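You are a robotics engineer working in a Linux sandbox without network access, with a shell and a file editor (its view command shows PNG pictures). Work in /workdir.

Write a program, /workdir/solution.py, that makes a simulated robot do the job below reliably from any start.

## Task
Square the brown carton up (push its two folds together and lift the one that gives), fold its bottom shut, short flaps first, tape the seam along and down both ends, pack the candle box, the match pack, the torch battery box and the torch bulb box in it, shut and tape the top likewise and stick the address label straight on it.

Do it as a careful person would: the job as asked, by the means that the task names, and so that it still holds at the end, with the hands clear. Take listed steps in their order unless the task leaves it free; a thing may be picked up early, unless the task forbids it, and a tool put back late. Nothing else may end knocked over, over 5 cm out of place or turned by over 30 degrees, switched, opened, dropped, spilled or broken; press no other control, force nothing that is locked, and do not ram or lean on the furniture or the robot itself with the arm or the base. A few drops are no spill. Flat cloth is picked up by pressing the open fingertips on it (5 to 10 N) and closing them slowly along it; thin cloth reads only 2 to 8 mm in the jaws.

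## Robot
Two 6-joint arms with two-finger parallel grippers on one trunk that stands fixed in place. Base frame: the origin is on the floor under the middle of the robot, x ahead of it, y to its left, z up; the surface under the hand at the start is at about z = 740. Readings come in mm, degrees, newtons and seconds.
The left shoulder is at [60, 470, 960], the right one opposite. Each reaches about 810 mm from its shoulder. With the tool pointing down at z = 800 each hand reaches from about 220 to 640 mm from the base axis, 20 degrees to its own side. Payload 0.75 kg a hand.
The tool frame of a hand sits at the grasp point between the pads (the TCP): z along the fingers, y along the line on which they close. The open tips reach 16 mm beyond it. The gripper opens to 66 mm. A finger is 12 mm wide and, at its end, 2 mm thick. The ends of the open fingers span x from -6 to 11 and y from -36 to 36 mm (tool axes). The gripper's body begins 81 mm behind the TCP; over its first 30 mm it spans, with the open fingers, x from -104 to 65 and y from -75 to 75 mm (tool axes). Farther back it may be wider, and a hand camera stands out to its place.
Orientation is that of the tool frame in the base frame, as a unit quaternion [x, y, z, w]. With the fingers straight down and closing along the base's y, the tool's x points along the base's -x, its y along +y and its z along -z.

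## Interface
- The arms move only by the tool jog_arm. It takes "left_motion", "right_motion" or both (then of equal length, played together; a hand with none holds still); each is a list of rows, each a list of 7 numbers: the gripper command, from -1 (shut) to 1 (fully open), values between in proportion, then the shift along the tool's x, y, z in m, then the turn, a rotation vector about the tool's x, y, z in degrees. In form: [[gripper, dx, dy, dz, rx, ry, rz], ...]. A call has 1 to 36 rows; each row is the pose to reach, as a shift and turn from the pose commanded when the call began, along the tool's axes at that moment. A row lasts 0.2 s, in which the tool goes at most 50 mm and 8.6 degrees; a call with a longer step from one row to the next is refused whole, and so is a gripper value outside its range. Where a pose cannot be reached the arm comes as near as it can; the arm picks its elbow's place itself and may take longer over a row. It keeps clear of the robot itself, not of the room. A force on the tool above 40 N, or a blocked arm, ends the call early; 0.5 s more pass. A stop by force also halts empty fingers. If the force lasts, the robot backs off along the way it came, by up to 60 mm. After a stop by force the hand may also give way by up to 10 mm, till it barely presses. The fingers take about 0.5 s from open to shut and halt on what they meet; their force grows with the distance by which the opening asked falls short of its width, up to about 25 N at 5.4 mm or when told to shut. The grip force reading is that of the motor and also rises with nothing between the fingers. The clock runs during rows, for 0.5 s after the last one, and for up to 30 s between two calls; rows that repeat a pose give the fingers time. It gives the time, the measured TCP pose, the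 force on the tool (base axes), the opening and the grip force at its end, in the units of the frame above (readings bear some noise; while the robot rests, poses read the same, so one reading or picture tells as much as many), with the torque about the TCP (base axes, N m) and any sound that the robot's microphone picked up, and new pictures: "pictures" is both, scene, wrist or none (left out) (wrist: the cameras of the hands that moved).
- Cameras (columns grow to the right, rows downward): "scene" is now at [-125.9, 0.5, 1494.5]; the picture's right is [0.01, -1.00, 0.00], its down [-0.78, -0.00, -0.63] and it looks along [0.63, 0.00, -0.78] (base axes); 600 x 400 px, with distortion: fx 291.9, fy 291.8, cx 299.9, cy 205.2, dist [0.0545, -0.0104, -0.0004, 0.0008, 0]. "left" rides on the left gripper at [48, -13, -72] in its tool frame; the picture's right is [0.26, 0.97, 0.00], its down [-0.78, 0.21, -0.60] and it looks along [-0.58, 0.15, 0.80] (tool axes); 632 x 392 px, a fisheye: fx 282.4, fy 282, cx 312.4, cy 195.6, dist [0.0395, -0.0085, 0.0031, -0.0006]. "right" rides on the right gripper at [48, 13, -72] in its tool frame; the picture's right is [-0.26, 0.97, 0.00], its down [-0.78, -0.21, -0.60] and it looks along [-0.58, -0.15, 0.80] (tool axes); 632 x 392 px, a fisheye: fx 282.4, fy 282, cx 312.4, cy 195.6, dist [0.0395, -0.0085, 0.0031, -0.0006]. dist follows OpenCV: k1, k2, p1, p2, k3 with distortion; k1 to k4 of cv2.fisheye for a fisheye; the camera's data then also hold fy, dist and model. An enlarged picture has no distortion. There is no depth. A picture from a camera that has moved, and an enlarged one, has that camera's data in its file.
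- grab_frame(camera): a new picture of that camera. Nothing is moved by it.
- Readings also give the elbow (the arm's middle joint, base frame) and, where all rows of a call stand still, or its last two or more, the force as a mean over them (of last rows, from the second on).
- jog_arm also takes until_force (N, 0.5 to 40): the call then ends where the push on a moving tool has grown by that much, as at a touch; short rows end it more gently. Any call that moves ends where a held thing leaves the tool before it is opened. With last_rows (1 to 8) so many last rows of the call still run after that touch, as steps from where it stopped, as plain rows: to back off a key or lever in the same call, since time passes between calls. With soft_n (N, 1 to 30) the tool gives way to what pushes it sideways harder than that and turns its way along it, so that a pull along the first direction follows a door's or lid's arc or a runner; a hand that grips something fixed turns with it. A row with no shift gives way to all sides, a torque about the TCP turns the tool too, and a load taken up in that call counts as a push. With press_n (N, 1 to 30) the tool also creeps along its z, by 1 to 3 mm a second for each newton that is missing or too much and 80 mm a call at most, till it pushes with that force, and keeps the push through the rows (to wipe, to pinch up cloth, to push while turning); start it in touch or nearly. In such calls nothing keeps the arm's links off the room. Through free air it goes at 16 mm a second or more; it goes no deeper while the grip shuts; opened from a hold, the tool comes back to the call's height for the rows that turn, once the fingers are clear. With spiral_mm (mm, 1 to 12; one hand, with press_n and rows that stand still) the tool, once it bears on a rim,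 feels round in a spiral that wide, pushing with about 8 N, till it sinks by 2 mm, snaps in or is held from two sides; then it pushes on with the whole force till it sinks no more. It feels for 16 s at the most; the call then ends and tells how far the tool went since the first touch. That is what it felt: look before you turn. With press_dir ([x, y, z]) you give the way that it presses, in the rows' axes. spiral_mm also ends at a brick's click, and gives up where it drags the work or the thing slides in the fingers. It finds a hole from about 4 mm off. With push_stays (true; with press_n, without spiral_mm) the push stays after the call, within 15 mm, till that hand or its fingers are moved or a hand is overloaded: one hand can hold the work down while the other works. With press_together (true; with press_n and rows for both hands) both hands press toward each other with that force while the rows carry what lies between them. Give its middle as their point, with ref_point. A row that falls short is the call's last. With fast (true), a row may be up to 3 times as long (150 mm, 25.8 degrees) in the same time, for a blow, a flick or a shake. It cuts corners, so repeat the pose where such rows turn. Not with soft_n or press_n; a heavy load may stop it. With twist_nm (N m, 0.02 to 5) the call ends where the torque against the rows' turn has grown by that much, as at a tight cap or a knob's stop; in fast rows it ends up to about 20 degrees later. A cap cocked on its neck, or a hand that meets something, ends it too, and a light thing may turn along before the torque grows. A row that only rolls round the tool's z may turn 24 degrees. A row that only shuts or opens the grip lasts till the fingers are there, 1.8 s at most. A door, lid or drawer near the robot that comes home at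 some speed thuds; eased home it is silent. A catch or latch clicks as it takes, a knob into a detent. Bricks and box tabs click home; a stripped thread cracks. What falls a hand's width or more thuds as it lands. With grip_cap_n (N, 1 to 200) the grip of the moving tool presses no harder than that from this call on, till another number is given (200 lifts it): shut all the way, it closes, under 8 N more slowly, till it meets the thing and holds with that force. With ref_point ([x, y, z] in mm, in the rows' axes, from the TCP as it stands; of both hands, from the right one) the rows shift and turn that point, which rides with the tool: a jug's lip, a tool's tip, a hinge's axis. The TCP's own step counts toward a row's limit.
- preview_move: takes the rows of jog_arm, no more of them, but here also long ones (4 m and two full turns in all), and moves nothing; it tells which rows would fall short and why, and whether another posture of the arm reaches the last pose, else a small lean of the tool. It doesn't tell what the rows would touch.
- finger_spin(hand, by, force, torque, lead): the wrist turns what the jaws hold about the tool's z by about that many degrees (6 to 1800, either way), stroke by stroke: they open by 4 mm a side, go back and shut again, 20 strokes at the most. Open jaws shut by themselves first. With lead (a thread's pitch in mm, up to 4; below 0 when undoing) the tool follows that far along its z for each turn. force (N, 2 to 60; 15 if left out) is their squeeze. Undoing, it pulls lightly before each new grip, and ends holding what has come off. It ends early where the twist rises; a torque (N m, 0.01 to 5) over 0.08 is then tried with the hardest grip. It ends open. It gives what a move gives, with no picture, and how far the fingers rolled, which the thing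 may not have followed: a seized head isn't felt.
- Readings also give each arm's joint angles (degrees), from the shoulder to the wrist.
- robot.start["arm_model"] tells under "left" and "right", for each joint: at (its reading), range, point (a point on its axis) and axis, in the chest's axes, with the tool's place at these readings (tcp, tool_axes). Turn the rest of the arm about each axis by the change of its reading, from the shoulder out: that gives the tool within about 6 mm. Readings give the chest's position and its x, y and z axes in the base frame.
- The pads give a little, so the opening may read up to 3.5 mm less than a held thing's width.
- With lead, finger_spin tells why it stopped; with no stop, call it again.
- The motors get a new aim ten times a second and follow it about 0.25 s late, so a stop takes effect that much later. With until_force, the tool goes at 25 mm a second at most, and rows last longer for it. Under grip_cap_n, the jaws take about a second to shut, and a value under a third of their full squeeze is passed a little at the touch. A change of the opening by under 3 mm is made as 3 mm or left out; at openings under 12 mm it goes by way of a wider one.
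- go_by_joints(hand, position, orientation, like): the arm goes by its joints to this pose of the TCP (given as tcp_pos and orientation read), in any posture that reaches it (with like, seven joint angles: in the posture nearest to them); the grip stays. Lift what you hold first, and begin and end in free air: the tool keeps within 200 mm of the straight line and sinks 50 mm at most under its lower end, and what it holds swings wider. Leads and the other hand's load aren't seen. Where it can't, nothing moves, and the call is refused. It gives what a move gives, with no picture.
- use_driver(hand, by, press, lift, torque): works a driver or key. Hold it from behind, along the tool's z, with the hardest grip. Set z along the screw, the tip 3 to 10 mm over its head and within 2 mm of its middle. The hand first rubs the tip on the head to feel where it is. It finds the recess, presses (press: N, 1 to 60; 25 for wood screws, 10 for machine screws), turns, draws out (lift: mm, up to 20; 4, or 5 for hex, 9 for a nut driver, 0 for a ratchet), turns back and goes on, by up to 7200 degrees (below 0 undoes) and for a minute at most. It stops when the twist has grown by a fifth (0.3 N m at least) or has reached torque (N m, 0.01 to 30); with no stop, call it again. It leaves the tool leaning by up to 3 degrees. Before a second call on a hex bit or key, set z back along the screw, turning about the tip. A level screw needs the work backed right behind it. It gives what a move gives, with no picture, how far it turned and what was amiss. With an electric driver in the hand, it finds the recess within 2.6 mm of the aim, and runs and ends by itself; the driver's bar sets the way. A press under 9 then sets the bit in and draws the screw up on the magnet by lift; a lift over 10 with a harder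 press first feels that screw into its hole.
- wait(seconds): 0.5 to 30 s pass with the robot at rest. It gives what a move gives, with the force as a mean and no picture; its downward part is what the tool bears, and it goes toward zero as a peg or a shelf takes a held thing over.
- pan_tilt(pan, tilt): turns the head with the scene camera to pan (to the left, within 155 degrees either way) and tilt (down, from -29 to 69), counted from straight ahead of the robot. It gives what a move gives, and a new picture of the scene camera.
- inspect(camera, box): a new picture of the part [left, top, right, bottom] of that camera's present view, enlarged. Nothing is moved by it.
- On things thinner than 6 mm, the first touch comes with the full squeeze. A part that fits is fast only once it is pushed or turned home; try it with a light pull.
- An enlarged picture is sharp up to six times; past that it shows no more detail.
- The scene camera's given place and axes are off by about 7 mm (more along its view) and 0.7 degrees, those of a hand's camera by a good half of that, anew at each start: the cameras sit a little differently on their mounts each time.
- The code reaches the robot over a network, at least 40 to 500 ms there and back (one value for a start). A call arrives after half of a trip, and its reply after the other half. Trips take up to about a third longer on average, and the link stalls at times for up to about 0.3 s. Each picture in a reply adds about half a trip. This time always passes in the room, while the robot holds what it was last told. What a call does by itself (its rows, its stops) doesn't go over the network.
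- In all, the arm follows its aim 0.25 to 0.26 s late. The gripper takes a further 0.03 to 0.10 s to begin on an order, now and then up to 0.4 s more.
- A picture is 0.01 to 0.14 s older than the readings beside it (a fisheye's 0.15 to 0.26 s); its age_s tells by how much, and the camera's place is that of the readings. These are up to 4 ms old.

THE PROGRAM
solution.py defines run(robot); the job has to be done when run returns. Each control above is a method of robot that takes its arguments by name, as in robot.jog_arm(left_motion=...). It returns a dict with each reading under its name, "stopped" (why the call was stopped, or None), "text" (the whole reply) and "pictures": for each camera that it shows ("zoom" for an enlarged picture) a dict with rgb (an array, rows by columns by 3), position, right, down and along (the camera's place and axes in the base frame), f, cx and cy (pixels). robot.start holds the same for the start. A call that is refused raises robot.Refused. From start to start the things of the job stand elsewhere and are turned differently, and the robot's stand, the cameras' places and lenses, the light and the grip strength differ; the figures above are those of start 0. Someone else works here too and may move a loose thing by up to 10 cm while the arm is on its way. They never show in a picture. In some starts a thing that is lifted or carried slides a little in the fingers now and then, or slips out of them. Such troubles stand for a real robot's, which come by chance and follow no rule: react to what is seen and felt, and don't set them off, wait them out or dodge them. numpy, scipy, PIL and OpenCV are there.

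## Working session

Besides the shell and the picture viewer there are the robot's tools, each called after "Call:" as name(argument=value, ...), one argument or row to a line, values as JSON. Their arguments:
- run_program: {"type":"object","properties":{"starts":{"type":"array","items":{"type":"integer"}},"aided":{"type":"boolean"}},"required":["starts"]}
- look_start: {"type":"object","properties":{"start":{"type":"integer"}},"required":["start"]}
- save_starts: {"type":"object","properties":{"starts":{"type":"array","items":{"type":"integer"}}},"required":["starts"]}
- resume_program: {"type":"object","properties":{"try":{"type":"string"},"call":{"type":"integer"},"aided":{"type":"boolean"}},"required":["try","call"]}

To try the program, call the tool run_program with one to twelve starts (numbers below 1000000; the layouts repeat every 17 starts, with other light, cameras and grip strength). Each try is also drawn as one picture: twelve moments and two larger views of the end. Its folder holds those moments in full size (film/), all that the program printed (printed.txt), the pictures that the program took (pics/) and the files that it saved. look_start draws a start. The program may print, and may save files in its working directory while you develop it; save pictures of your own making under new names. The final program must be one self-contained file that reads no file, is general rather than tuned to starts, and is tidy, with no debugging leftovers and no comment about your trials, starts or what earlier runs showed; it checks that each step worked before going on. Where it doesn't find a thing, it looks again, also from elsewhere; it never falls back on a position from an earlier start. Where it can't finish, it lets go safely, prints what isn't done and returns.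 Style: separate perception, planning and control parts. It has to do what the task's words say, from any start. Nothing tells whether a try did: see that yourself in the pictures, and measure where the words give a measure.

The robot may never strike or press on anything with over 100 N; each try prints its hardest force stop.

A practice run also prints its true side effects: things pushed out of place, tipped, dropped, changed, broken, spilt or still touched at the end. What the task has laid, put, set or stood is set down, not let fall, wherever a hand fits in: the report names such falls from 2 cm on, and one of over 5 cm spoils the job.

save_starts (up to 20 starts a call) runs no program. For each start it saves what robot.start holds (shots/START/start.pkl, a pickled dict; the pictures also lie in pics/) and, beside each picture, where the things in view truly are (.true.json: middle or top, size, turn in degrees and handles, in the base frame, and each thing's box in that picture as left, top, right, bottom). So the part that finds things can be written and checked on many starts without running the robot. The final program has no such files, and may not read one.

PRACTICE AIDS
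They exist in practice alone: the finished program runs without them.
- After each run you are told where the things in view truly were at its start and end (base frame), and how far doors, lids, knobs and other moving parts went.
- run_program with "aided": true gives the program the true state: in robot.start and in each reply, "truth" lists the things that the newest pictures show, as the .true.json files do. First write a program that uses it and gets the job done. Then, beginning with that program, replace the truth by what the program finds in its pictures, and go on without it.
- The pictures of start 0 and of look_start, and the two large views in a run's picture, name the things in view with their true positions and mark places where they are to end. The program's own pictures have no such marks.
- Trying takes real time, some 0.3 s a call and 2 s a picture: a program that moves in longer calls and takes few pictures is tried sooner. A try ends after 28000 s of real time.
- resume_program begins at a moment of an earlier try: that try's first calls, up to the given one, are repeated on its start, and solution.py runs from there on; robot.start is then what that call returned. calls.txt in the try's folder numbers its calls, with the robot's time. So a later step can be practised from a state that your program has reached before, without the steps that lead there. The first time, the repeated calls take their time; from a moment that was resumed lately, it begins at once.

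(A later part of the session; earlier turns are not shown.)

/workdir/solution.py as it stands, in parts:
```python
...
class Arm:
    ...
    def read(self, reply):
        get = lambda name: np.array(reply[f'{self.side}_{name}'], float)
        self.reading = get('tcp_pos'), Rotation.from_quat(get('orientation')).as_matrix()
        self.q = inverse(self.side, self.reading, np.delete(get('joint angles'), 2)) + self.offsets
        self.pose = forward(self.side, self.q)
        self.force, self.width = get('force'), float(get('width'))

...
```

```bash
cd /workdir && cat runs/122_start44/log.txt | cut -c1-160; grep -v "^$" runs/117_start64/printed.txt; grep -E "OOPS|==" runs/117_start64/log.txt | tr '\n' ' ' | cut -c1-700
```

```text
AWAY [ 500. -800.  740.] 90
   #388 see tape gun (455,-581,-16) q0.73 0.03 | (450,-590,769) -15.0 t0
roller 0.0
gun way 13
#393 fallen gun r p(417,-590,774) e(0,-1,0) F(2,-1,8) w21.8
[-18.3  31.6 104.2  -0.7  55.9  -2.3]
#395 slid r p(520,-832,774) e(1,3,1) F(-13,11,5) w21.8
   #399 see tape gun (501,-791,91) q0.65 0.04 | (495,-798,769) 89.0 t0
roller 0.0
BACK
   #402 see tape gun (456,-765,3) q0.50 0.21 | (495,-798,769) 89.0 t0
   #404 see tape gun (524,-841,-92) q0.08 0.32 | (495,-798,769) 89.0 t0
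   #407 see tape gun (501,-791,91) q0.64 0.04 | (495,-798,769) 89.0 t0
roller 0.0
gun way 13
#415 fallen gun r p(520,-829,775) e(0,-1,1) F(-12,11,4) w21.8
[ -38.    61.8   42.7   -0.2   75.4 -128.7]
#417 slid r p(410,-594,774) e(1,-2,0) F(9,-4,-8) w21.8
   #421 see tape gun (451,-587,-21) q0.76 0.03 | (445,-595,769) -20.0 t0
roller 0.0
AWAY [ 450. -700.  740.] -110
   #424 see tape gun (451,-587,-21) q0.75 0.03 | (445,-595,769) -20.0 t0
roller 0.0
gun way 13
#429 fallen gun r p(406,-590,773) e(0,0,-1) F(2,-1,5) w21.8
[-19.   20.5 126.4  -0.5  20.9   2. ]
#431 slid r p(448,-653,773) e(1,3,-1) F(-9,2,2) w21.8
   #435 see tape gun (450,-694,-108) q0.63 0.04 | (444,-703,769) -110.0 t0
roller 0.0
BACK
   #438 see tape gun (410,-721,-30) q0.35 0.28 | (444,-703,769) -110.0 t0
   #440 see tape gun (451,-695,-108) q0.76 0.03 | (444,-703,769) -110.0 t0
roller 0.0
gun way 13
#445 fallen gun r p(445,-650,772) e(0,1,-2) F(2,0,4) w21.8
[-19.4  32.4 103.  -17.2  45.4 100.5]
#447 slid r p(404,-592,772) e(-2,0,-2) F(8,-4,-7) w21.8
   #451 see tape gun (451,-587,-21) q0.79 0.03 | (446,-595,769) -20.0 t0
roller 0.0
AWAY [ 420. -680.  740.] 175
   #454 see tape gun (451,-587,-21) q0.78 0.03 | (446,-595,769) -20.0 t0
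roller 0.0
gun way 13
#459 fallen gun r p(406,-589,774) e(-1,1,-1) F(1,0,7) w21.8
[-18.7  20.5 126.4  -1.4  21.1   3.1]
#461 slid r p(464,-663,774) e(2,2,0) F(-9,5,3) w21.8
   #466 see tape gun (421,-675,-184) q0.75 0.04 | (414,-682,769) 175.0 t0
roller 0.0
BACK
   #469 see tape gun (470,-676,-13) q0.08 0.40 | (414,-682,769) 175.0 t0
   #471 see tape gun (469,-681,-4) q0.05 0.43 | (414,-682,769) 175.0 t0
   #474 see tape gun (421,-675,-184) q0.75 0.04 | (414,-682,769) 175.0 t0
roller 0.0
gun way 13
#480 fallen gun r p(461,-659,773) e(-1,0,-1) F(0,0,4) w21.8
[-23.3  40.8  85.9  -4.7  64.5 162.5]
#482 slid r p(407,-592,774) e(1,-1,0) F(-4,2,0) w21.8
   #486 see tape gun (451,-586,-20) q0.76 0.03 | (445,-594,769) -20.0 t0
roller 0.0
== surveyed @57 == clear_work_place @152 == square_up @227 == stand_up @236 == lock_tube @245 == fold_short_flaps @312 == close_long_flaps @374 == shut_and_tape @478 == lay_over @509 == stand_up2 @519 == flare @547 == pack @677 == fold_short_flaps2 @740 == close_long_flaps2 @811 == shut_and_tape2 @920 == stick_label @952 == smooth_label @1000 == check_label @1002 
```

```bash
cd /workdir; python3 strip.py; python3 -m pyflakes solution.py 2>&1 | head; awk 'length>130{print FILENAME": "FNR": "length}' solution.py; grep -n -i -E "\b(log|peek|arms|mark|shot|seen|oops)\(|truth|\bstart [0-9]|run [0-9]|trial run|open\(" solution.py | head -20; python3 - <<'EOF'
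import ast,re
s=open('/workdir/solution.py').read(); t=ast.parse(s)
names=[n.name for n in ast.walk(t) if isinstance(n,(ast.FunctionDef,ast.ClassDef))]
names+=[x.id for n in t.body if isinstance(n,ast.Assign) for tg in n.targets for x in ast.walk(tg) if isinstance(x,ast.Name)]
print('unused:',[n for n in set(names) if len(re.findall(r'\b%s\b'%n,s))<2])
EOF
cp solution.py keep/v123.py; rm -rf keep/src123; cp -r src keep/src123
```

```text
2595 lines; longest 130
python3.13: No module named pyflakes
581:TABLE_TINT = vec(-.22, -.24)        # log(red / green), log(blue / green) of the table in white light
623:        self.red, self.blue = (np.log(self.rgb[..., channel] / self.rgb[..., 1]) for channel in (0, 2))
842:    def mark(self, view):
861:    def mark(self, view):
889:    def mark(self, view):
996:    fit, trials = Fit(view, model.shape, model.mark(view), model.outside(view)), []
1010:    qualities, mark = np.array([fit.quality(values) for values in results]), model.mark(view)
unused: []
```

Call:
run_program(
  starts=[78,79,80,81,83,84,75,68,69,71,76,82],
)

```text
start 78: the program ran to its end; ended at 1806 s after 1073 calls; force stops 0; side effects: none; picture: runs/123_start78/film.png
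truly, at the start (base frame, mm): brown carton middle [394.0, -195.0, 742.0], turned -96.0 degrees; candle box middle [416.0, 52.0, 758.0], turned -49.0 degrees; brown carton inside top [349.0, -190.0, 823.0], turned -96.0 degrees; match pack middle [328.0, 184.0, 755.0], turned 82.0 degrees; torch battery box middle [498.0, 296.0, 755.0], turned -171.0 degrees; torch bulb box middle [551.0, 32.0, 757.0], turned 94.0 degrees; address label middle [558.0, 154.0, 815.0], turned -82.0 degrees; brown carton left wall middle [398.0, -160.0, 748.0], turned to 2.0 degrees (shut 90.0, open 0.0); brown carton left bottom flap middle [311.0, -151.0, 748.0], turned to 0.0 degrees (shut 90.0, open 0.0); brown carton front bottom flap middle [303.0, -185.0, 742.0], turned to 0.0 degrees (shut 90.0, open 0.0); brown carton left top flap middle [484.0, -170.0, 748.0], turned to 0.0 degrees (shut 90.0, open 0.0); brown carton front top flap middle [484.0, -205.0, 742.0], turned to 0.0 degrees (shut 90.0, open 0.0); brown carton back wall middle [376.0, -354.0, 751.0], turned to 178.0 degrees (shut 90.0, open 0.0); brown carton back bottom flap middle [285.0, -344.0, 751.0], turned to 0.0 degrees (shut 90.0, open 0.0); brown carton back top flap middle [467.0, -364.0, 751.0], turned to 0.0 degrees (shut 90.0, open 0.0); label feeder middle [584.0, 158.0, 777.0], turned -82.0 degrees
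truly, at the end (base frame, mm): brown carton middle [409.0, -135.0, 792.0], turned -42.0 degrees; candle box middle [360.0, -221.0, 764.0], turned -42.0 degrees; brown carton inside top [354.0, -196.0, 748.0], turned -42.0 degrees; match pack middle [336.0, -224.0, 795.0], turned 132.0 degrees; torch battery box middle [380.0, -165.0, 797.0], turned 138.0 degrees; torch bulb box middle [358.0, -148.0, 763.0], turned 138.0 degrees; address label middle [376.0, -163.0, 845.0], turned -131.0 degrees; red tape gun middle [451.0, -593.0, 769.0], turned -15.0 degrees; brown carton right top flap middle [411.0, -247.0, 838.0], turned to 91.2 degrees (shut 90.0, open 0.0); brown carton back top flap middle [327.0, -226.0, 843.0], turned to 90.2 degrees (shut 90.0, open 0.0); brown carton back wall middle [299.0, -256.0, 792.0], turned to 90.0 degrees (shut 90.0, open 0.0); brown carton right wall middle [441.0, -274.0, 792.0], turned to 90.0 degrees (shut 90.0, open 0.0); brown carton front top flap middle [382.0, -165.0, 843.0], turned to 90.4 degrees (shut 90.0, open 0.0); brown carton back bottom flap middle [327.0, -226.0, 742.0], turned to 90.0 degrees (shut 90.0, open 0.0); label feeder middle [584.0, 158.0, 777.0], turned -82.0 degrees; brown carton left top flap middle [298.0, -144.0, 838.0], turned to 91.2 degrees (shut 90.0, open 0.0)
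truly, parts that move: brown carton left wall turns from 90 (shut) to 0 (open) degrees: 2 at the start, 2 to 135 on the way, 90 at the end; brown carton left bottom flap turns from 90 (shut) to 0 (open) degrees: 0 at the start, 0 to 155.5 on the way, 89.7 at the end; brown carton front bottom flap turns from 90 (shut) to 0 (open) degrees: 0 at the start, -4.9 to 90.4 on the way, 90 at the end; brown carton left top flap turns from 90 (shut) to 0 (open) degrees: 0 at the start, 0 to 152.2 on the way, 91.2 at the end; brown carton front top flap turns from 90 (shut) to 0 (open) degrees: 0 at the start, -76.8 to 90.4 on the way, 90.4 at the end; brown carton back wall turns from 90 (shut) to 0 (open) degrees: 178 at the start, 45 to 178 on the way, 90 at the end; brown carton back bottom flap turns from 90 (shut) to 0 (open) degrees: 0 at the start, -8.2 to 90.6 on the way, 90 at the end; brown carton back top flap turns from 90 (shut) to 0 (open) degrees: 0 at the start, -75.6 to 90.4 on the way, 90.2 at the end
Trying the step lay_strip again because the tape has gaps.
Trying the step lay_strip again because the tape has gaps.
The carton is packed, taped and labelled.

start 79: the program ran to its end; ended at 169 s after 94 calls; force stops 0; side effects: none; picture: runs/123_start79/film.png
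truly, at the start (base frame, mm): brown carton middle [311.0, -217.0, 742.0], turned -70.0 degrees; candle box middle [426.0, 0.0, 758.0], turned -2.0 degrees; brown carton inside top [269.0, -232.0, 823.0], turned -70.0 degrees; match pack middle [312.0, 136.0, 755.0], turned 105.0 degrees; torch battery box middle [340.0, 227.0, 755.0], turned 75.0 degrees; torch bulb box middle [577.0, -56.0, 757.0], turned 115.0 degrees; address label middle [440.0, 162.0, 815.0], turned -94.0 degrees; label feeder middle [466.0, 160.0, 777.0], turned -94.0 degrees; brown carton back wall middle [365.0, -367.0, 751.0], turned to 178.0 degrees (shut 90.0, open 0.0); brown carton back top flap middle [451.0, -337.0, 751.0], turned to 0.0 degrees (shut 90.0, open 0.0); brown carton back bottom flap middle [279.0, -398.0, 751.0], turned to 0.0 degrees (shut 90.0, open 0.0); brown carton front top flap middle [397.0, -186.0, 742.0], turned to 0.0 degrees (shut 90.0, open 0.0); brown carton left wall middle [300.0, -184.0, 748.0], turned to 2.0 degrees (shut 90.0, open 0.0); brown carton left top flap middle [382.0, -154.0, 748.0], turned to 0.0 degrees (shut 90.0, open 0.0); brown carton front bottom flap middle [225.0, -247.0, 742.0], turned to 0.0 degrees (shut 90.0, open 0.0); brown carton left bottom flap middle [217.0, -213.0, 748.0], turned to 0.0 degrees (shut 90.0, open 0.0)
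truly, at the end (base frame, mm): brown carton middle [311.0, -217.0, 742.0], turned -70.0 degrees; candle box middle [429.0, 318.0, 758.0], turned 68.0 degrees; brown carton inside top [269.0, -232.0, 823.0], turned -70.0 degrees; match pack middle [288.0, 320.0, 755.0], turned -95.0 degrees; torch battery box middle [340.0, 227.0, 755.0], turned 75.0 degrees; torch bulb box middle [661.0, -11.0, 757.0], turned 116.0 degrees; address label middle [440.0, 162.0, 815.0], turned -94.0 degrees; red tape gun middle [462.0, -585.0, 769.0], turned 13.0 degrees; brown carton right bottom flap middle [294.0, -430.0, 745.0], turned to -0.0 degrees (shut 90.0, open 0.0); brown carton back bottom flap middle [279.0, -398.0, 751.0], turned to 0.0 degrees (shut 90.0, open 0.0); brown carton back wall middle [365.0, -367.0, 751.0], turned to 178.0 degrees (shut 90.0, open 0.0); brown carton back top flap middle [451.0, -337.0, 751.0], turned to 0.0 degrees (shut 90.0, open 0.0); label feeder middle [466.0, 160.0, 777.0], turned -94.0 degrees; brown carton front bottom flap middle [225.0, -247.0, 742.0], turned to 0.0 degrees (shut 90.0, open 0.0); brown carton left bottom flap middle [217.0, -213.0, 748.0], turned to 0.0 degrees (shut 90.0, open 0.0)
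truly, parts that move: brown carton back wall turns from 90 (shut) to 0 (open) degrees: 178 at the start, 178 to 178 on the way, 178 at the end; brown carton back top flap turns from 90 (shut) to 0 (open) degrees: 0 at the start, 0 to 0 on the way, 0 at the end; brown carton back bottom flap turns from 90 (shut) to 0 (open) degrees: 0 at the start, 0 to 0 on the way, 0 at the end; brown carton front top flap turns from 90 (shut) to 0 (open) degrees: 0 at the start, 0 to 0 on the way, 0 at the end; brown carton left wall turns from 90 (shut) to 0 (open) degrees: 2 at the start, 2 to 2 on the way, 2 at the end; brown carton left top flap turns from 90 (shut) to 0 (open) degrees: 0 at the start, 0 to 0 on the way, 0 at the end; brown carton front bottom flap turns from 90 (shut) to 0 (open) degrees: 0 at the start, 0 to 0 on the way, 0 at the end; brown carton left bottom flap turns from 90 (shut) to 0 (open) degrees: 0 at the start, 0 to 0 on the way, 0 at the end
Trying the step clear_work_place again because the torch bulb box cannot be moved out of the way.
Trying the step clear_work_place again because the torch bulb box cannot be moved out of the way.
Stopped because the torch bulb box cannot be moved out of the way. Not done: squaring the carton up; shutting and taping its bottom; packing the boxes; shutting and taping its top; sticking the label on.

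start 80: the program ran to its end; ended at 1820 s after 869 calls; force stops 0; side effects: none; picture: runs/123_start80/film.png
truly, at the start (base frame, mm): brown carton middle [402.0, -144.0, 742.0], turned -60.0 degrees; candle box middle [418.0, 69.0, 758.0], turned 112.0 degrees; brown carton inside top [363.0, -166.0, 823.0], turned -60.0 degrees; match pack middle [393.0, 349.0, 755.0], turned 137.0 degrees; torch battery box middle [331.0, 168.0, 755.0], turned 157.0 degrees; torch bulb box middle [561.0, 84.0, 757.0], turned -10.0 degrees; address label middle [504.0, 223.0, 815.0], turned -83.0 degrees; brown carton left wall middle [385.0, -114.0, 748.0], turned to 2.0 degrees (shut 90.0, open 0.0); brown carton left bottom flap middle [309.0, -157.0, 748.0], turned to 0.0 degrees (shut 90.0, open 0.0); brown carton front bottom flap middle [323.0, -189.0, 742.0], turned to 0.0 degrees (shut 90.0, open 0.0); brown carton left top flap middle [461.0, -70.0, 748.0], turned to 0.0 degrees (shut 90.0, open 0.0); brown carton front top flap middle [481.0, -99.0, 742.0], turned to 0.0 degrees (shut 90.0, open 0.0); brown carton back wall middle [482.0, -283.0, 751.0], turned to 178.0 degrees (shut 90.0, open 0.0); brown carton back bottom flap middle [402.0, -328.0, 751.0], turned to 0.0 degrees (shut 90.0, open 0.0); brown carton back top flap middle [561.0, -237.0, 751.0], turned to 0.0 degrees (shut 90.0, open 0.0); label feeder middle [530.0, 226.0, 777.0], turned -83.0 degrees
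truly, at the end (base frame, mm): brown carton middle [411.0, -137.0, 792.0], turned -43.0 degrees; candle box middle [363.0, -221.0, 764.0], turned 136.0 degrees; brown carton inside top [355.0, -197.0, 748.0], turned -43.0 degrees; match pack middle [336.0, -226.0, 795.0], turned 133.0 degrees; torch battery box middle [382.0, -168.0, 797.0], turned 136.0 degrees; torch bulb box middle [359.0, -149.0, 763.0], turned -43.0 degrees; address label middle [376.0, -168.0, 845.0], turned -133.0 degrees; red tape gun middle [515.0, -538.0, 769.0], turned -3.0 degrees; brown carton right top flap middle [411.0, -248.0, 837.0], turned to 92.6 degrees (shut 90.0, open 0.0); brown carton back top flap middle [326.0, -226.0, 843.0], turned to 90.3 degrees (shut 90.0, open 0.0); brown carton right wall middle [440.0, -276.0, 792.0], turned to 90.5 degrees (shut 90.0, open 0.0); label feeder middle [530.0, 226.0, 777.0], turned -83.0 degrees; brown carton back wall middle [298.0, -256.0, 792.0], turned to 89.5 degrees (shut 90.0, open 0.0); brown carton front top flap middle [383.0, -167.0, 843.0], turned to 90.4 degrees (shut 90.0, open 0.0); brown carton back bottom flap middle [326.0, -226.0, 742.0], turned to 90.0 degrees (shut 90.0, open 0.0); brown carton left top flap middle [299.0, -145.0, 838.0], turned to 91.6 degrees (shut 90.0, open 0.0)
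truly, parts that move: brown carton left wall turns from 90 (shut) to 0 (open) degrees: 2 at the start, 2 to 135 on the way, 90.5 at the end; brown carton left bottom flap turns from 90 (shut) to 0 (open) degrees: 0 at the start, 0 to 155.1 on the way, 89.7 at the end; brown carton front bottom flap turns from 90 (shut) to 0 (open) degrees: 0 at the start, -3 to 90.5 on the way, 90 at the end; brown carton left top flap turns from 90 (shut) to 0 (open) degrees: 0 at the start, 0 to 152.4 on the way, 91.6 at the end; brown carton front top flap turns from 90 (shut) to 0 (open) degrees: 0 at the start, -75.4 to 90.5 on the way, 90.4 at the end; brown carton back wall turns from 90 (shut) to 0 (open) degrees: 178 at the start, 45 to 178 on the way, 89.5 at the end; brown carton back bottom flap turns from 90 (shut) to 0 (open) degrees: 0 at the start, -9.7 to 90.5 on the way, 90 at the end; brown carton back top flap turns from 90 (shut) to 0 (open) degrees: 0 at the start, -78.3 to 90.5 on the way, 90.3 at the end
The carton is packed, taped and labelled.

start 81: the program ran to its end; ended at 1920 s after 891 calls; force stops 0; side effects: none; picture: runs/123_start81/film.png
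truly, at the start (base frame, mm): brown carton middle [390.0, -270.0, 742.0], turned -90.0 degrees; candle box middle [315.0, -85.0, 758.0], turned -88.0 degrees; brown carton inside top [345.0, -270.0, 823.0], turned -90.0 degrees; match pack middle [348.0, 0.0, 755.0], turned 2.0 degrees; torch battery box middle [366.0, 112.0, 755.0], turned -55.0 degrees; torch bulb box middle [538.0, -49.0, 757.0], turned 79.0 degrees; address label middle [485.0, 50.0, 815.0], turned -90.0 degrees; brown carton back top flap middle [481.0, -430.0, 751.0], turned to 0.0 degrees (shut 90.0, open 0.0); brown carton back wall middle [390.0, -430.0, 751.0], turned to 178.0 degrees (shut 90.0, open 0.0); brown carton front top flap middle [481.0, -270.0, 742.0], turned to 0.0 degrees (shut 90.0, open 0.0); brown carton back bottom flap middle [299.0, -430.0, 751.0], turned to 0.0 degrees (shut 90.0, open 0.0); brown carton left top flap middle [477.0, -235.0, 748.0], turned to 0.0 degrees (shut 90.0, open 0.0); brown carton left wall middle [390.0, -235.0, 748.0], turned to 2.0 degrees (shut 90.0, open 0.0); label feeder middle [511.0, 50.0, 777.0], turned -90.0 degrees; brown carton front bottom flap middle [299.0, -270.0, 742.0], turned to 0.0 degrees (shut 90.0, open 0.0); brown carton left bottom flap middle [303.0, -235.0, 748.0], turned to 0.0 degrees (shut 90.0, open 0.0)
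truly, at the end (base frame, mm): brown carton middle [412.0, -130.0, 792.0], turned -42.0 degrees; candle box middle [364.0, -215.0, 764.0], turned -43.0 degrees; brown carton inside top [356.0, -190.0, 748.0], turned -42.0 degrees; match pack middle [337.0, -219.0, 795.0], turned -43.0 degrees; torch battery box middle [383.0, -162.0, 797.0], turned -43.0 degrees; torch bulb box middle [362.0, -143.0, 763.0], turned 137.0 degrees; address label middle [377.0, -163.0, 845.0], turned -133.0 degrees; red tape gun middle [412.0, -673.0, 769.0], turned 3.0 degrees; brown carton right top flap middle [413.0, -241.0, 836.0], turned to 94.3 degrees (shut 90.0, open 0.0); brown carton back top flap middle [328.0, -220.0, 843.0], turned to 90.4 degrees (shut 90.0, open 0.0); brown carton back wall middle [300.0, -250.0, 792.0], turned to 89.6 degrees (shut 90.0, open 0.0); brown carton right wall middle [442.0, -269.0, 792.0], turned to 90.4 degrees (shut 90.0, open 0.0); brown carton front top flap middle [384.0, -160.0, 843.0], turned to 90.5 degrees (shut 90.0, open 0.0); brown carton back bottom flap middle [328.0, -220.0, 742.0], turned to 90.0 degrees (shut 90.0, open 0.0); brown carton left top flap middle [299.0, -139.0, 837.0], turned to 92.8 degrees (shut 90.0, open 0.0)
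truly, parts that move: brown carton back top flap turns from 90 (shut) to 0 (open) degrees: 0 at the start, -79.5 to 90.6 on the way, 90.4 at the end; brown carton back wall turns from 90 (shut) to 0 (open) degrees: 178 at the start, 45 to 178 on the way, 89.6 at the end; brown carton front top flap turns from 90 (shut) to 0 (open) degrees: 0 at the start, -75.1 to 90.5 on the way, 90.5 at the end; brown carton back bottom flap turns from 90 (shut) to 0 (open) degrees: 0 at the start, -9.6 to 90.5 on the way, 90 at the end; brown carton left top flap turns from 90 (shut) to 0 (open) degrees: 0 at the start, 0 to 154.1 on the way, 92.8 at the end; brown carton left wall turns from 90 (shut) to 0 (open) degrees: 2 at the start, 2 to 135 on the way, 90.4 at the end; brown carton front bottom flap turns from 90 (shut) to 0 (open) degrees: 0 at the start, -3.8 to 90.6 on the way, 90 at the end; brown carton left bottom flap turns from 90 (shut) to 0 (open) degrees: 0 at the start, 0 to 156.1 on the way, 89.7 at the end
The carton is packed, taped and labelled.

start 83: the program ran to its end; ended at 1486 s after 863 calls; force stops 0; side effects: none; picture: runs/123_start83/film.png
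truly, at the start (base frame, mm): brown carton middle [333.0, -149.0, 742.0], turned -56.0 degrees; candle box middle [396.0, 187.0, 758.0], turned 156.0 degrees; brown carton inside top [296.0, -174.0, 823.0], turned -56.0 degrees; match pack middle [491.0, 72.0, 755.0], turned 0.0 degrees; torch battery box middle [335.0, 352.0, 755.0], turned -5.0 degrees; torch bulb box middle [324.0, 43.0, 757.0], turned 48.0 degrees; address label middle [516.0, 227.0, 815.0], turned -83.0 degrees; brown carton left wall middle [313.0, -120.0, 748.0], turned to 2.0 degrees (shut 90.0, open 0.0); brown carton left bottom flap middle [241.0, -169.0, 748.0], turned to 0.0 degrees (shut 90.0, open 0.0); brown carton front bottom flap middle [257.0, -200.0, 742.0], turned to 0.0 degrees (shut 90.0, open 0.0); brown carton left top flap middle [386.0, -71.0, 748.0], turned to 0.0 degrees (shut 90.0, open 0.0); label feeder middle [542.0, 230.0, 777.0], turned -83.0 degrees; brown carton front top flap middle [409.0, -97.0, 742.0], turned to 0.0 degrees (shut 90.0, open 0.0); brown carton back wall middle [423.0, -281.0, 751.0], turned to 178.0 degrees (shut 90.0, open 0.0); brown carton back bottom flap middle [347.0, -332.0, 751.0], turned to 0.0 degrees (shut 90.0, open 0.0); brown carton back top flap middle [498.0, -230.0, 751.0], turned to 0.0 degrees (shut 90.0, open 0.0)
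truly, at the end (base frame, mm): brown carton middle [410.0, -132.0, 792.0], turned -43.0 degrees; candle box middle [364.0, -220.0, 764.0], turned 138.0 degrees; brown carton inside top [355.0, -192.0, 748.0], turned -43.0 degrees; match pack middle [339.0, -223.0, 795.0], turned -42.0 degrees; torch battery box middle [383.0, -162.0, 797.0], turned -42.0 degrees; torch bulb box middle [361.0, -146.0, 763.0], turned 138.0 degrees; address label middle [376.0, -168.0, 845.0], turned -134.0 degrees; red tape gun middle [411.0, -486.0, 769.0], turned 12.0 degrees; brown carton right top flap middle [411.0, -246.0, 836.0], turned to 94.2 degrees (shut 90.0, open 0.0); brown carton back top flap middle [329.0, -225.0, 843.0], turned to 90.4 degrees (shut 90.0, open 0.0); brown carton back wall middle [301.0, -254.0, 792.0], turned to 91.2 degrees (shut 90.0, open 0.0); brown carton right wall middle [441.0, -273.0, 792.0], turned to 88.8 degrees (shut 90.0, open 0.0); label feeder middle [542.0, 230.0, 777.0], turned -83.0 degrees; brown carton front top flap middle [383.0, -162.0, 843.0], turned to 90.4 degrees (shut 90.0, open 0.0); brown carton back bottom flap middle [329.0, -225.0, 742.0], turned to 90.0 degrees (shut 90.0, open 0.0); brown carton left top flap middle [300.0, -141.0, 838.0], turned to 92.2 degrees (shut 90.0, open 0.0)
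truly, parts that move: brown carton left wall turns from 90 (shut) to 0 (open) degrees: 2 at the start, 2 to 135 on the way, 88.8 at the end; brown carton left bottom flap turns from 90 (shut) to 0 (open) degrees: 0 at the start, 0 to 154.3 on the way, 89.7 at the end; brown carton front bottom flap turns from 90 (shut) to 0 (open) degrees: 0 at the start, -3.6 to 90.5 on the way, 90 at the end; brown carton left top flap turns from 90 (shut) to 0 (open) degrees: 0 at the start, 0 to 154.7 on the way, 92.2 at the end; brown carton front top flap turns from 90 (shut) to 0 (open) degrees: 0 at the start, -74.2 to 90.4 on the way, 90.4 at the end; brown carton back wall turns from 90 (shut) to 0 (open) degrees: 178 at the start, 45 to 178 on the way, 91.2 at the end; brown carton back bottom flap turns from 90 (shut) to 0 (open) degrees: 0 at the start, -8.5 to 90.5 on the way, 90 at the end; brown carton back top flap turns from 90 (shut) to 0 (open) degrees: 0 at the start, -78.4 to 90.5 on the way, 90.4 at the end
The carton is packed, taped and labelled.

start 84: the program ran to its end; ended at 1557 s after 879 calls; force stops 0; side effects: none; picture: runs/123_start84/film.png
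truly, at the start (base frame, mm): brown carton middle [392.0, -206.0, 742.0], turned -81.0 degrees; candle box middle [490.0, 55.0, 758.0], turned -141.0 degrees; brown carton inside top [348.0, -214.0, 823.0], turned -81.0 degrees; match pack middle [305.0, 10.0, 755.0], turned -9.0 degrees; torch battery box middle [511.0, 178.0, 755.0], turned -110.0 degrees; torch bulb box middle [353.0, 296.0, 757.0], turned 84.0 degrees; address label middle [622.0, 75.0, 815.0], turned -72.0 degrees; brown carton left wall middle [387.0, -172.0, 748.0], turned to 2.0 degrees (shut 90.0, open 0.0); brown carton left bottom flap middle [300.0, -186.0, 748.0], turned to 0.0 degrees (shut 90.0, open 0.0); brown carton front bottom flap middle [302.0, -221.0, 742.0], turned to 0.0 degrees (shut 90.0, open 0.0); brown carton left top flap middle [473.0, -158.0, 748.0], turned to 0.0 degrees (shut 90.0, open 0.0); brown carton front top flap middle [483.0, -192.0, 742.0], turned to 0.0 degrees (shut 90.0, open 0.0); brown carton back wall middle [418.0, -364.0, 751.0], turned to 178.0 degrees (shut 90.0, open 0.0); brown carton back bottom flap middle [328.0, -379.0, 751.0], turned to 0.0 degrees (shut 90.0, open 0.0); brown carton back top flap middle [508.0, -349.0, 751.0], turned to 0.0 degrees (shut 90.0, open 0.0); label feeder middle [647.0, 84.0, 777.0], turned -72.0 degrees
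truly, at the end (base frame, mm): brown carton middle [403.0, -133.0, 792.0], turned -43.0 degrees; candle box middle [354.0, -218.0, 764.0], turned -43.0 degrees; brown carton inside top [347.0, -193.0, 748.0], turned -43.0 degrees; match pack middle [329.0, -221.0, 795.0], turned -47.0 degrees; torch battery box middle [375.0, -162.0, 797.0], turned -43.0 degrees; torch bulb box middle [350.0, -145.0, 763.0], turned 137.0 degrees; address label middle [368.0, -159.0, 845.0], turned -135.0 degrees; red tape gun middle [500.0, -577.0, 769.0], turned -21.0 degrees; brown carton right top flap middle [403.0, -245.0, 837.0], turned to 93.7 degrees (shut 90.0, open 0.0); brown carton back top flap middle [319.0, -223.0, 843.0], turned to 90.4 degrees (shut 90.0, open 0.0); brown carton right wall middle [432.0, -273.0, 792.0], turned to 89.9 degrees (shut 90.0, open 0.0); brown carton back wall middle [291.0, -253.0, 792.0], turned to 90.1 degrees (shut 90.0, open 0.0); brown carton front top flap middle [375.0, -163.0, 843.0], turned to 90.5 degrees (shut 90.0, open 0.0); brown carton back bottom flap middle [319.0, -223.0, 742.0], turned to 90.0 degrees (shut 90.0, open 0.0); brown carton left top flap middle [291.0, -141.0, 837.0], turned to 93.6 degrees (shut 90.0, open 0.0)
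truly, parts that move: brown carton left wall turns from 90 (shut) to 0 (open) degrees: 2 at the start, 2 to 135 on the way, 89.9 at the end; brown carton left bottom flap turns from 90 (shut) to 0 (open) degrees: 0 at the start, 0 to 153.4 on the way, 89.7 at the end; brown carton front bottom flap turns from 90 (shut) to 0 (open) degrees: 0 at the start, -3 to 90.6 on the way, 90 at the end; brown carton left top flap turns from 90 (shut) to 0 (open) degrees: 0 at the start, 0 to 153.3 on the way, 93.6 at the end; brown carton front top flap turns from 90 (shut) to 0 (open) degrees: 0 at the start, -77.4 to 90.6 on the way, 90.5 at the end; brown carton back wall turns from 90 (shut) to 0 (open) degrees: 178 at the start, 45 to 178 on the way, 90.1 at the end; brown carton back bottom flap turns from 90 (shut) to 0 (open) degrees: 0 at the start, -9.2 to 90.6 on the way, 90 at the end; brown carton back top flap turns from 90 (shut) to 0 (open) degrees: 0 at the start, -77.7 to 90.6 on the way, 90.4 at the end
The carton is packed, taped and labelled.

start 75: the program ran to its end; ended at 1901 s after 964 calls; force stops 0; side effects: none; picture: runs/123_start75/film.png
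truly, at the start (base frame, mm): brown carton middle [330.0, -265.0, 742.0], turned -90.0 degrees; candle box middle [289.0, 45.0, 758.0], turned -2.0 degrees; brown carton inside top [285.0, -265.0, 823.0], turned -90.0 degrees; match pack middle [525.0, -58.0, 755.0], turned 92.0 degrees; torch battery box middle [397.0, 58.0, 755.0], turned -83.0 degrees; torch bulb box middle [463.0, 220.0, 757.0], turned -5.0 degrees; address label middle [541.0, 89.0, 815.0], turned -95.0 degrees; brown carton back top flap middle [420.0, -426.0, 751.0], turned to 0.0 degrees (shut 90.0, open 0.0); brown carton back wall middle [328.0, -425.0, 751.0], turned to 178.0 degrees (shut 90.0, open 0.0); brown carton front top flap middle [421.0, -266.0, 742.0], turned to 0.0 degrees (shut 90.0, open 0.0); brown carton left top flap middle [417.0, -231.0, 748.0], turned to 0.0 degrees (shut 90.0, open 0.0); brown carton back bottom flap middle [237.0, -425.0, 751.0], turned to 0.0 degrees (shut 90.0, open 0.0); red tape gun middle [442.0, -627.0, 769.0], turned -6.0 degrees; brown carton left wall middle [330.0, -230.0, 748.0], turned to 2.0 degrees (shut 90.0, open 0.0); label feeder middle [566.0, 87.0, 777.0], turned -95.0 degrees; brown carton front bottom flap middle [238.0, -265.0, 742.0], turned to 0.0 degrees (shut 90.0, open 0.0)
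truly, at the end (base frame, mm): brown carton middle [411.0, -128.0, 792.0], turned -44.0 degrees; candle box middle [363.0, -218.0, 764.0], turned -44.0 degrees; brown carton inside top [354.0, -187.0, 748.0], turned -44.0 degrees; match pack middle [339.0, -219.0, 795.0], turned 132.0 degrees; torch battery box middle [385.0, -156.0, 797.0], turned -46.0 degrees; torch bulb box middle [363.0, -141.0, 763.0], turned -45.0 degrees; address label middle [377.0, -161.0, 845.0], turned -135.0 degrees; red tape gun middle [448.0, -632.0, 769.0], turned -8.0 degrees; brown carton right top flap middle [410.0, -244.0, 837.0], turned to 92.4 degrees (shut 90.0, open 0.0); brown carton back top flap middle [330.0, -221.0, 843.0], turned to 90.1 degrees (shut 90.0, open 0.0); brown carton right wall middle [440.0, -271.0, 792.0], turned to 87.6 degrees (shut 90.0, open 0.0); brown carton back wall middle [301.0, -250.0, 792.0], turned to 92.4 degrees (shut 90.0, open 0.0); brown carton front top flap middle [383.0, -158.0, 843.0], turned to 90.3 degrees (shut 90.0, open 0.0); brown carton back bottom flap middle [330.0, -221.0, 742.0], turned to 90.0 degrees (shut 90.0, open 0.0); brown carton left top flap middle [303.0, -135.0, 839.0], turned to 90.9 degrees (shut 90.0, open 0.0)
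truly, parts that move: brown carton back top flap turns from 90 (shut) to 0 (open) degrees: 0 at the start, -78.3 to 90.4 on the way, 90.1 at the end; brown carton back wall turns from 90 (shut) to 0 (open) degrees: 178 at the start, 45 to 178 on the way, 92.4 at the end; brown carton front top flap turns from 90 (shut) to 0 (open) degrees: 0 at the start, -74.6 to 90.4 on the way, 90.3 at the end; brown carton left top flap turns from 90 (shut) to 0 (open) degrees: 0 at the start, 0 to 152.1 on the way, 90.9 at the end; brown carton back bottom flap turns from 90 (shut) to 0 (open) degrees: 0 at the start, -8.6 to 90.4 on the way, 90 at the end; brown carton left wall turns from 90 (shut) to 0 (open) degrees: 2 at the start, 2 to 135 on the way, 87.6 at the end; brown carton front bottom flap turns from 90 (shut) to 0 (open) degrees: 0 at the start, -3.2 to 90.3 on the way, 90 at the end; brown carton left bottom flap turns from 90 (shut) to 0 (open) degrees: 0 at the start, 0 to 152.5 on the way, 89.7 at the end
Trying the step lay_strip again because the tape has gaps.
The carton is packed, taped and labelled.

start 68: the program ran to its end; ended at 1623 s after 875 calls; force stops 0; side effects: none; picture: runs/123_start68/film.png
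truly, at the start (base frame, mm): candle box middle [425.0, 94.0, 758.0], turned 14.0 degrees; brown carton inside top [395.0, -270.0, 823.0], turned -90.0 degrees; match pack middle [310.0, 14.0, 755.0], turned 174.0 degrees; torch battery box middle [329.0, 131.0, 755.0], turned 153.0 degrees; torch bulb box middle [465.0, -98.0, 757.0], turned 85.0 degrees; address label middle [535.0, 50.0, 815.0], turned -90.0 degrees; brown carton back bottom flap middle [349.0, -430.0, 751.0], turned to 0.0 degrees (shut 90.0, open 0.0); brown carton back wall middle [440.0, -430.0, 751.0], turned to 178.0 degrees (shut 90.0, open 0.0); brown carton front bottom flap middle [349.0, -270.0, 742.0], turned to 0.0 degrees (shut 90.0, open 0.0); brown carton left bottom flap middle [353.0, -235.0, 748.0], turned to 0.0 degrees (shut 90.0, open 0.0); brown carton left wall middle [440.0, -235.0, 748.0], turned to 2.0 degrees (shut 90.0, open 0.0); brown carton back top flap middle [531.0, -430.0, 751.0], turned to 0.0 degrees (shut 90.0, open 0.0); brown carton front top flap middle [531.0, -270.0, 742.0], turned to 0.0 degrees (shut 90.0, open 0.0); brown carton left top flap middle [527.0, -235.0, 748.0], turned to 0.0 degrees (shut 90.0, open 0.0); red tape gun middle [454.0, -663.0, 769.0], turned 5.0 degrees
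truly, at the end (base frame, mm): brown carton middle [407.0, -130.0, 792.0], turned -43.0 degrees; address label middle [370.0, -160.0, 845.0], turned -133.0 degrees; red tape gun middle [457.0, -662.0, 769.0], turned 4.0 degrees; brown carton right top flap middle [407.0, -242.0, 836.0], turned to 94.0 degrees (shut 90.0, open 0.0); brown carton back top flap middle [323.0, -219.0, 843.0], turned to 90.4 degrees (shut 90.0, open 0.0); brown carton right wall middle [436.0, -270.0, 792.0], turned to 89.9 degrees (shut 90.0, open 0.0); brown carton back wall middle [295.0, -249.0, 792.0], turned to 90.1 degrees (shut 90.0, open 0.0); brown carton front top flap middle [380.0, -159.0, 843.0], turned to 90.5 degrees (shut 90.0, open 0.0); brown carton back bottom flap middle [323.0, -219.0, 742.0], turned to 90.0 degrees (shut 90.0, open 0.0); brown carton left top flap middle [296.0, -137.0, 836.0], turned to 93.9 degrees (shut 90.0, open 0.0)
truly, parts that move: brown carton back bottom flap turns from 90 (shut) to 0 (open) degrees: 0 at the start, -9.3 to 90.6 on the way, 90 at the end; brown carton back wall turns from 90 (shut) to 0 (open) degrees: 178 at the start, 45 to 178 on the way, 90.1 at the end; brown carton front bottom flap turns from 90 (shut) to 0 (open) degrees: 0 at the start, -3.2 to 90.5 on the way, 90 at the end; brown carton left bottom flap turns from 90 (shut) to 0 (open) degrees: 0 at the start, 0 to 153.9 on the way, 89.7 at the end; brown carton left wall turns from 90 (shut) to 0 (open) degrees: 2 at the start, 2 to 135 on the way, 89.9 at the end; brown carton back top flap turns from 90 (shut) to 0 (open) degrees: 0 at the start, -78.2 to 90.6 on the way, 90.4 at the end; brown carton front top flap turns from 90 (shut) to 0 (open) degrees: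 0 at the start, -73.1 to 90.6 on the way, 90.5 at the end; brown carton left top flap turns from 90 (shut) to 0 (open) degrees: 0 at the start, 0 to 153.3 on the way, 93.9 at the end
The carton is packed, taped and labelled.

start 69: the program ran to its end; ended at 1947 s after 933 calls; force stops 0; side effects: none; picture: runs/123_start69/film.png
truly, at the start (base frame, mm): candle box middle [346.0, 26.0, 758.0], turned -110.0 degrees; brown carton inside top [394.0, -208.0, 823.0], turned -86.0 degrees; match pack middle [483.0, 26.0, 755.0], turned -123.0 degrees; torch battery box middle [379.0, 230.0, 755.0], turned -41.0 degrees; torch bulb box middle [573.0, 69.0, 757.0], turned 169.0 degrees; address label middle [517.0, 196.0, 815.0], turned -67.0 degrees; brown carton left bottom flap middle [348.0, -176.0, 748.0], turned to 0.0 degrees (shut 90.0, open 0.0); brown carton front bottom flap middle [347.0, -211.0, 742.0], turned to 0.0 degrees (shut 90.0, open 0.0); brown carton left wall middle [436.0, -169.0, 748.0], turned to 2.0 degrees (shut 90.0, open 0.0); brown carton back bottom flap middle [359.0, -370.0, 751.0], turned to 0.0 degrees (shut 90.0, open 0.0); brown carton left top flap middle [523.0, -163.0, 748.0], turned to 0.0 degrees (shut 90.0, open 0.0); brown carton back wall middle [450.0, -364.0, 751.0], turned to 178.0 degrees (shut 90.0, open 0.0); brown carton front top flap middle [529.0, -198.0, 742.0], turned to 0.0 degrees (shut 90.0, open 0.0); brown carton back top flap middle [541.0, -357.0, 751.0], turned to 0.0 degrees (shut 90.0, open 0.0)
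truly, at the end (base frame, mm): brown carton middle [408.0, -132.0, 792.0], turned -44.0 degrees; torch battery box middle [381.0, -163.0, 797.0], turned -43.0 degrees; address label middle [373.0, -165.0, 845.0], turned -135.0 degrees; brown carton right top flap middle [407.0, -246.0, 838.0], turned to 92.3 degrees (shut 90.0, open 0.0); brown carton back top flap middle [325.0, -223.0, 843.0], turned to 90.3 degrees (shut 90.0, open 0.0); brown carton right wall middle [437.0, -273.0, 792.0], turned to 88.9 degrees (shut 90.0, open 0.0); brown carton back wall middle [297.0, -253.0, 792.0], turned to 91.1 degrees (shut 90.0, open 0.0); red tape gun middle [555.0, -588.0, 769.0], turned -1.0 degrees; label feeder middle [541.0, 206.0, 777.0], turned -67.0 degrees; brown carton front top flap middle [380.0, -162.0, 843.0], turned to 90.4 degrees (shut 90.0, open 0.0); brown carton back bottom flap middle [325.0, -223.0, 742.0], turned to 90.0 degrees (shut 90.0, open 0.0); brown carton left top flap middle [298.0, -140.0, 837.0], turned to 92.7 degrees (shut 90.0, open 0.0)
truly, parts that move: brown carton left bottom flap turns from 90 (shut) to 0 (open) degrees: 0 at the start, 0 to 153.4 on the way, 89.7 at the end; brown carton front bottom flap turns from 90 (shut) to 0 (open) degrees: 0 at the start, -2.3 to 90.4 on the way, 90 at the end; brown carton left wall turns from 90 (shut) to 0 (open) degrees: 2 at the start, 2 to 135 on the way, 88.9 at the end; brown carton back bottom flap turns from 90 (shut) to 0 (open) degrees: 0 at the start, -9.4 to 90.4 on the way, 90 at the end; brown carton left top flap turns from 90 (shut) to 0 (open) degrees: 0 at the start, 0 to 153.1 on the way, 92.7 at the end; brown carton back wall turns from 90 (shut) to 0 (open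) degrees: 178 at the start, 45 to 178 on the way, 91.1 at the end; brown carton front top flap turns from 90 (shut) to 0 (open) degrees: 0 at the start, -74.7 to 90.5 on the way, 90.4 at the end; brown carton back top flap turns from 90 (shut) to 0 (open) degrees: 0 at the start, -78.7 to 90.4 on the way, 90.3 at the end
The carton is packed, taped and labelled.

start 71: the program ran to its end; ended at 1555 s after 899 calls; force stops 0; side effects: none; picture: runs/123_start71/film.png
truly, at the start (base frame, mm): brown carton middle [440.0, -270.0, 742.0], turned -90.0 degrees; candle box middle [497.0, -68.0, 758.0], turned -76.0 degrees; brown carton inside top [395.0, -270.0, 823.0], turned -90.0 degrees; match pack middle [437.0, 113.0, 755.0], turned 179.0 degrees; torch battery box middle [341.0, 155.0, 755.0], turned 71.0 degrees; torch bulb box middle [322.0, -9.0, 757.0], turned -62.0 degrees; address label middle [535.0, 50.0, 815.0], turned -90.0 degrees; brown carton left wall middle [440.0, -235.0, 748.0], turned to 2.0 degrees (shut 90.0, open 0.0); brown carton back wall middle [440.0, -430.0, 751.0], turned to 178.0 degrees (shut 90.0, open 0.0); brown carton left top flap middle [527.0, -235.0, 748.0], turned to 0.0 degrees (shut 90.0, open 0.0); brown carton front top flap middle [531.0, -270.0, 742.0], turned to 0.0 degrees (shut 90.0, open 0.0); brown carton left bottom flap middle [353.0, -235.0, 748.0], turned to 0.0 degrees (shut 90.0, open 0.0); brown carton front bottom flap middle [349.0, -270.0, 742.0], turned to 0.0 degrees (shut 90.0, open 0.0); brown carton back top flap middle [531.0, -430.0, 751.0], turned to 0.0 degrees (shut 90.0, open 0.0); brown carton back bottom flap middle [349.0, -430.0, 751.0], turned to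 0.0 degrees (shut 90.0, open 0.0); label feeder middle [561.0, 50.0, 777.0], turned -90.0 degrees
truly, at the end (base frame, mm): brown carton middle [407.0, -136.0, 792.0], turned -44.0 degrees; candle box middle [363.0, -225.0, 764.0], turned -46.0 degrees; brown carton inside top [350.0, -195.0, 748.0], turned -44.0 degrees; match pack middle [334.0, -226.0, 795.0], turned 134.0 degrees; torch battery box middle [379.0, -165.0, 797.0], turned 137.0 degrees; torch bulb box middle [354.0, -147.0, 764.0], turned -43.0 degrees; address label middle [374.0, -166.0, 845.0], turned -133.0 degrees; red tape gun middle [459.0, -665.0, 769.0], turned 3.0 degrees; brown carton right top flap middle [407.0, -251.0, 838.0], turned to 91.4 degrees (shut 90.0, open 0.0); brown carton back top flap middle [326.0, -229.0, 843.0], turned to 90.2 degrees (shut 90.0, open 0.0); brown carton right wall middle [437.0, -278.0, 792.0], turned to 87.6 degrees (shut 90.0, open 0.0); brown carton back wall middle [298.0, -258.0, 792.0], turned to 92.4 degrees (shut 90.0, open 0.0); brown carton front top flap middle [378.0, -165.0, 843.0], turned to 90.3 degrees (shut 90.0, open 0.0); brown carton back bottom flap middle [326.0, -229.0, 742.0], turned to 90.0 degrees (shut 90.0, open 0.0); brown carton left top flap middle [298.0, -143.0, 839.0], turned to 90.7 degrees (shut 90.0, open 0.0)
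truly, parts that move: brown carton left wall turns from 90 (shut) to 0 (open) degrees: 2 at the start, 2 to 135 on the way, 87.6 at the end; brown carton back wall turns from 90 (shut) to 0 (open) degrees: 178 at the start, 45 to 178 on the way, 92.4 at the end; brown carton left top flap turns from 90 (shut) to 0 (open) degrees: 0 at the start, 0 to 152 on the way, 90.7 at the end; brown carton front top flap turns from 90 (shut) to 0 (open) degrees: 0 at the start, -80.5 to 90.3 on the way, 90.3 at the end; brown carton left bottom flap turns from 90 (shut) to 0 (open) degrees: 0 at the start, 0 to 148.5 on the way, 89.7 at the end; brown carton front bottom flap turns from 90 (shut) to 0 (open) degrees: 0 at the start, -3 to 90.3 on the way, 90 at the end; brown carton back top flap turns from 90 (shut) to 0 (open) degrees: 0 at the start, -78.5 to 90.4 on the way, 90.2 at the end; brown carton back bottom flap turns from 90 (shut) to 0 (open) degrees: 0 at the start, -10.9 to 90.4 on the way, 90 at the end
Trying the step shut_and_tape again because a move was cut short: stopped in row 11 (left hand): the held thing left the tool; the commanded pose is now the measured one.
The carton is packed, taped and labelled.

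start 76: the program ran to its end; ended at 1814 s after 868 calls; force stops 0; side effects: none; picture: runs/123_start76/film.png
truly, at the start (base frame, mm): brown carton middle [386.0, -202.0, 742.0], turned -76.0 degrees; candle box middle [552.0, -28.0, 758.0], turned 83.0 degrees; brown carton inside top [343.0, -213.0, 823.0], turned -76.0 degrees; match pack middle [333.0, -20.0, 755.0], turned -117.0 degrees; torch battery box middle [332.0, 80.0, 755.0], turned 147.0 degrees; torch bulb box middle [379.0, 205.0, 757.0], turned -61.0 degrees; address label middle [518.0, 92.0, 815.0], turned -68.0 degrees; label feeder middle [542.0, 102.0, 777.0], turned -68.0 degrees; brown carton left wall middle [377.0, -168.0, 748.0], turned to 2.0 degrees (shut 90.0, open 0.0); brown carton left top flap middle [462.0, -146.0, 748.0], turned to 0.0 degrees (shut 90.0, open 0.0); brown carton left bottom flap middle [292.0, -189.0, 748.0], turned to 0.0 degrees (shut 90.0, open 0.0); brown carton front bottom flap middle [297.0, -224.0, 742.0], turned to 0.0 degrees (shut 90.0, open 0.0); brown carton back bottom flap middle [336.0, -379.0, 751.0], turned to 0.0 degrees (shut 90.0, open 0.0); brown carton back wall middle [425.0, -357.0, 751.0], turned to 178.0 degrees (shut 90.0, open 0.0); brown carton front top flap middle [474.0, -179.0, 742.0], turned to 0.0 degrees (shut 90.0, open 0.0); brown carton back top flap middle [513.0, -334.0, 751.0], turned to 0.0 degrees (shut 90.0, open 0.0)
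truly, at the end (base frame, mm): brown carton middle [413.0, -129.0, 792.0], turned -41.0 degrees; candle box middle [370.0, -216.0, 764.0], turned 139.0 degrees; brown carton inside top [359.0, -191.0, 748.0], turned -41.0 degrees; match pack middle [343.0, -219.0, 795.0], turned -43.0 degrees; torch battery box middle [388.0, -165.0, 796.0], turned 139.0 degrees; torch bulb box middle [356.0, -139.0, 764.0], turned -41.0 degrees; address label middle [384.0, -165.0, 845.0], turned -130.0 degrees; brown carton right top flap middle [416.0, -241.0, 838.0], turned to 92.1 degrees (shut 90.0, open 0.0); brown carton back top flap middle [332.0, -222.0, 843.0], turned to 90.3 degrees (shut 90.0, open 0.0); brown carton back wall middle [305.0, -252.0, 792.0], turned to 90.0 degrees (shut 90.0, open 0.0); brown carton right wall middle [447.0, -268.0, 792.0], turned to 90.0 degrees (shut 90.0, open 0.0); red tape gun middle [570.0, -644.0, 769.0], turned -13.0 degrees; brown carton front top flap middle [386.0, -160.0, 843.0], turned to 90.4 degrees (shut 90.0, open 0.0); brown carton back bottom flap middle [332.0, -222.0, 742.0], turned to 90.0 degrees (shut 90.0, open 0.0); brown carton left top flap middle [301.0, -141.0, 838.0], turned to 91.7 degrees (shut 90.0, open 0.0); label feeder middle [542.0, 102.0, 777.0], turned -68.0 degrees
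truly, parts that move: brown carton left wall turns from 90 (shut) to 0 (open) degrees: 2 at the start, 2 to 135 on the way, 90 at the end; brown carton left top flap turns from 90 (shut) to 0 (open) degrees: 0 at the start, 0 to 152.7 on the way, 91.7 at the end; brown carton left bottom flap turns from 90 (shut) to 0 (open) degrees: 0 at the start, 0 to 155.7 on the way, 89.7 at the end; brown carton front bottom flap turns from 90 (shut) to 0 (open) degrees: 0 at the start, -4 to 90.5 on the way, 90 at the end; brown carton back bottom flap turns from 90 (shut) to 0 (open) degrees: 0 at the start, -8.9 to 90.5 on the way, 90 at the end; brown carton back wall turns from 90 (shut) to 0 (open) degrees: 178 at the start, 45 to 178 on the way, 90 at the end; brown carton front top flap turns from 90 (shut) to 0 (open) degrees: 0 at the start, -77.5 to 90.4 on the way, 90.4 at the end; brown carton back top flap turns from 90 (shut) to 0 (open) degrees: 0 at the start, -78.5 to 90.4 on the way, 90.3 at the end
The carton is packed, taped and labelled.

start 82: the program ran to its end; ended at 1712 s after 933 calls; force stops 0; side effects: none; picture: runs/123_start82/film.png
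truly, at the start (base frame, mm): brown carton middle [490.0, -270.0, 742.0], turned -90.0 degrees; candle box middle [500.0, -91.0, 758.0], turned 80.0 degrees; brown carton inside top [445.0, -270.0, 823.0], turned -90.0 degrees; match pack middle [443.0, 4.0, 755.0], turned -116.0 degrees; torch battery box middle [432.0, 182.0, 755.0], turned -18.0 degrees; torch bulb box middle [651.0, -103.0, 757.0], turned 76.0 degrees; address label middle [585.0, 50.0, 815.0], turned -90.0 degrees; brown carton back bottom flap middle [399.0, -430.0, 751.0], turned to 0.0 degrees (shut 90.0, open 0.0); brown carton front bottom flap middle [399.0, -270.0, 742.0], turned to 0.0 degrees (shut 90.0, open 0.0); brown carton left bottom flap middle [403.0, -235.0, 748.0], turned to 0.0 degrees (shut 90.0, open 0.0); brown carton back wall middle [490.0, -430.0, 751.0], turned to 178.0 degrees (shut 90.0, open 0.0); brown carton left wall middle [490.0, -235.0, 748.0], turned to 2.0 degrees (shut 90.0, open 0.0); label feeder middle [611.0, 50.0, 777.0], turned -90.0 degrees; brown carton back top flap middle [581.0, -430.0, 751.0], turned to 0.0 degrees (shut 90.0, open 0.0); brown carton front top flap middle [581.0, -270.0, 742.0], turned to 0.0 degrees (shut 90.0, open 0.0); brown carton left top flap middle [577.0, -235.0, 748.0], turned to 0.0 degrees (shut 90.0, open 0.0)
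truly, at the end (base frame, mm): brown carton middle [438.0, -134.0, 792.0], turned -41.0 degrees; candle box middle [399.0, -223.0, 771.0], turned 139.0 degrees; brown carton inside top [385.0, -196.0, 748.0], turned -41.0 degrees; match pack middle [369.0, -228.0, 808.0], turned -40.0 degrees; torch battery box middle [404.0, -156.0, 803.0], turned -41.0 degrees; address label middle [404.0, -162.0, 845.0], turned -131.0 degrees; brown carton back top flap middle [361.0, -230.0, 843.0], turned to 90.2 degrees (shut 90.0, open 0.0); brown carton right top flap middle [443.0, -248.0, 837.0], turned to 93.8 degrees (shut 90.0, open 0.0); brown carton back wall middle [335.0, -261.0, 792.0], turned to 91.8 degrees (shut 90.0, open 0.0); red tape gun middle [507.0, -668.0, 769.0], turned 4.0 degrees; brown carton right wall middle [475.0, -274.0, 792.0], turned to 88.2 degrees (shut 90.0, open 0.0); brown carton front top flap middle [412.0, -165.0, 843.0], turned to 90.3 degrees (shut 90.0, open 0.0); brown carton back bottom flap middle [361.0, -230.0, 742.0], turned to 90.0 degrees (shut 90.0, open 0.0); brown carton left top flap middle [330.0, -146.0, 838.0], turned to 91.6 degrees (shut 90.0, open 0.0)
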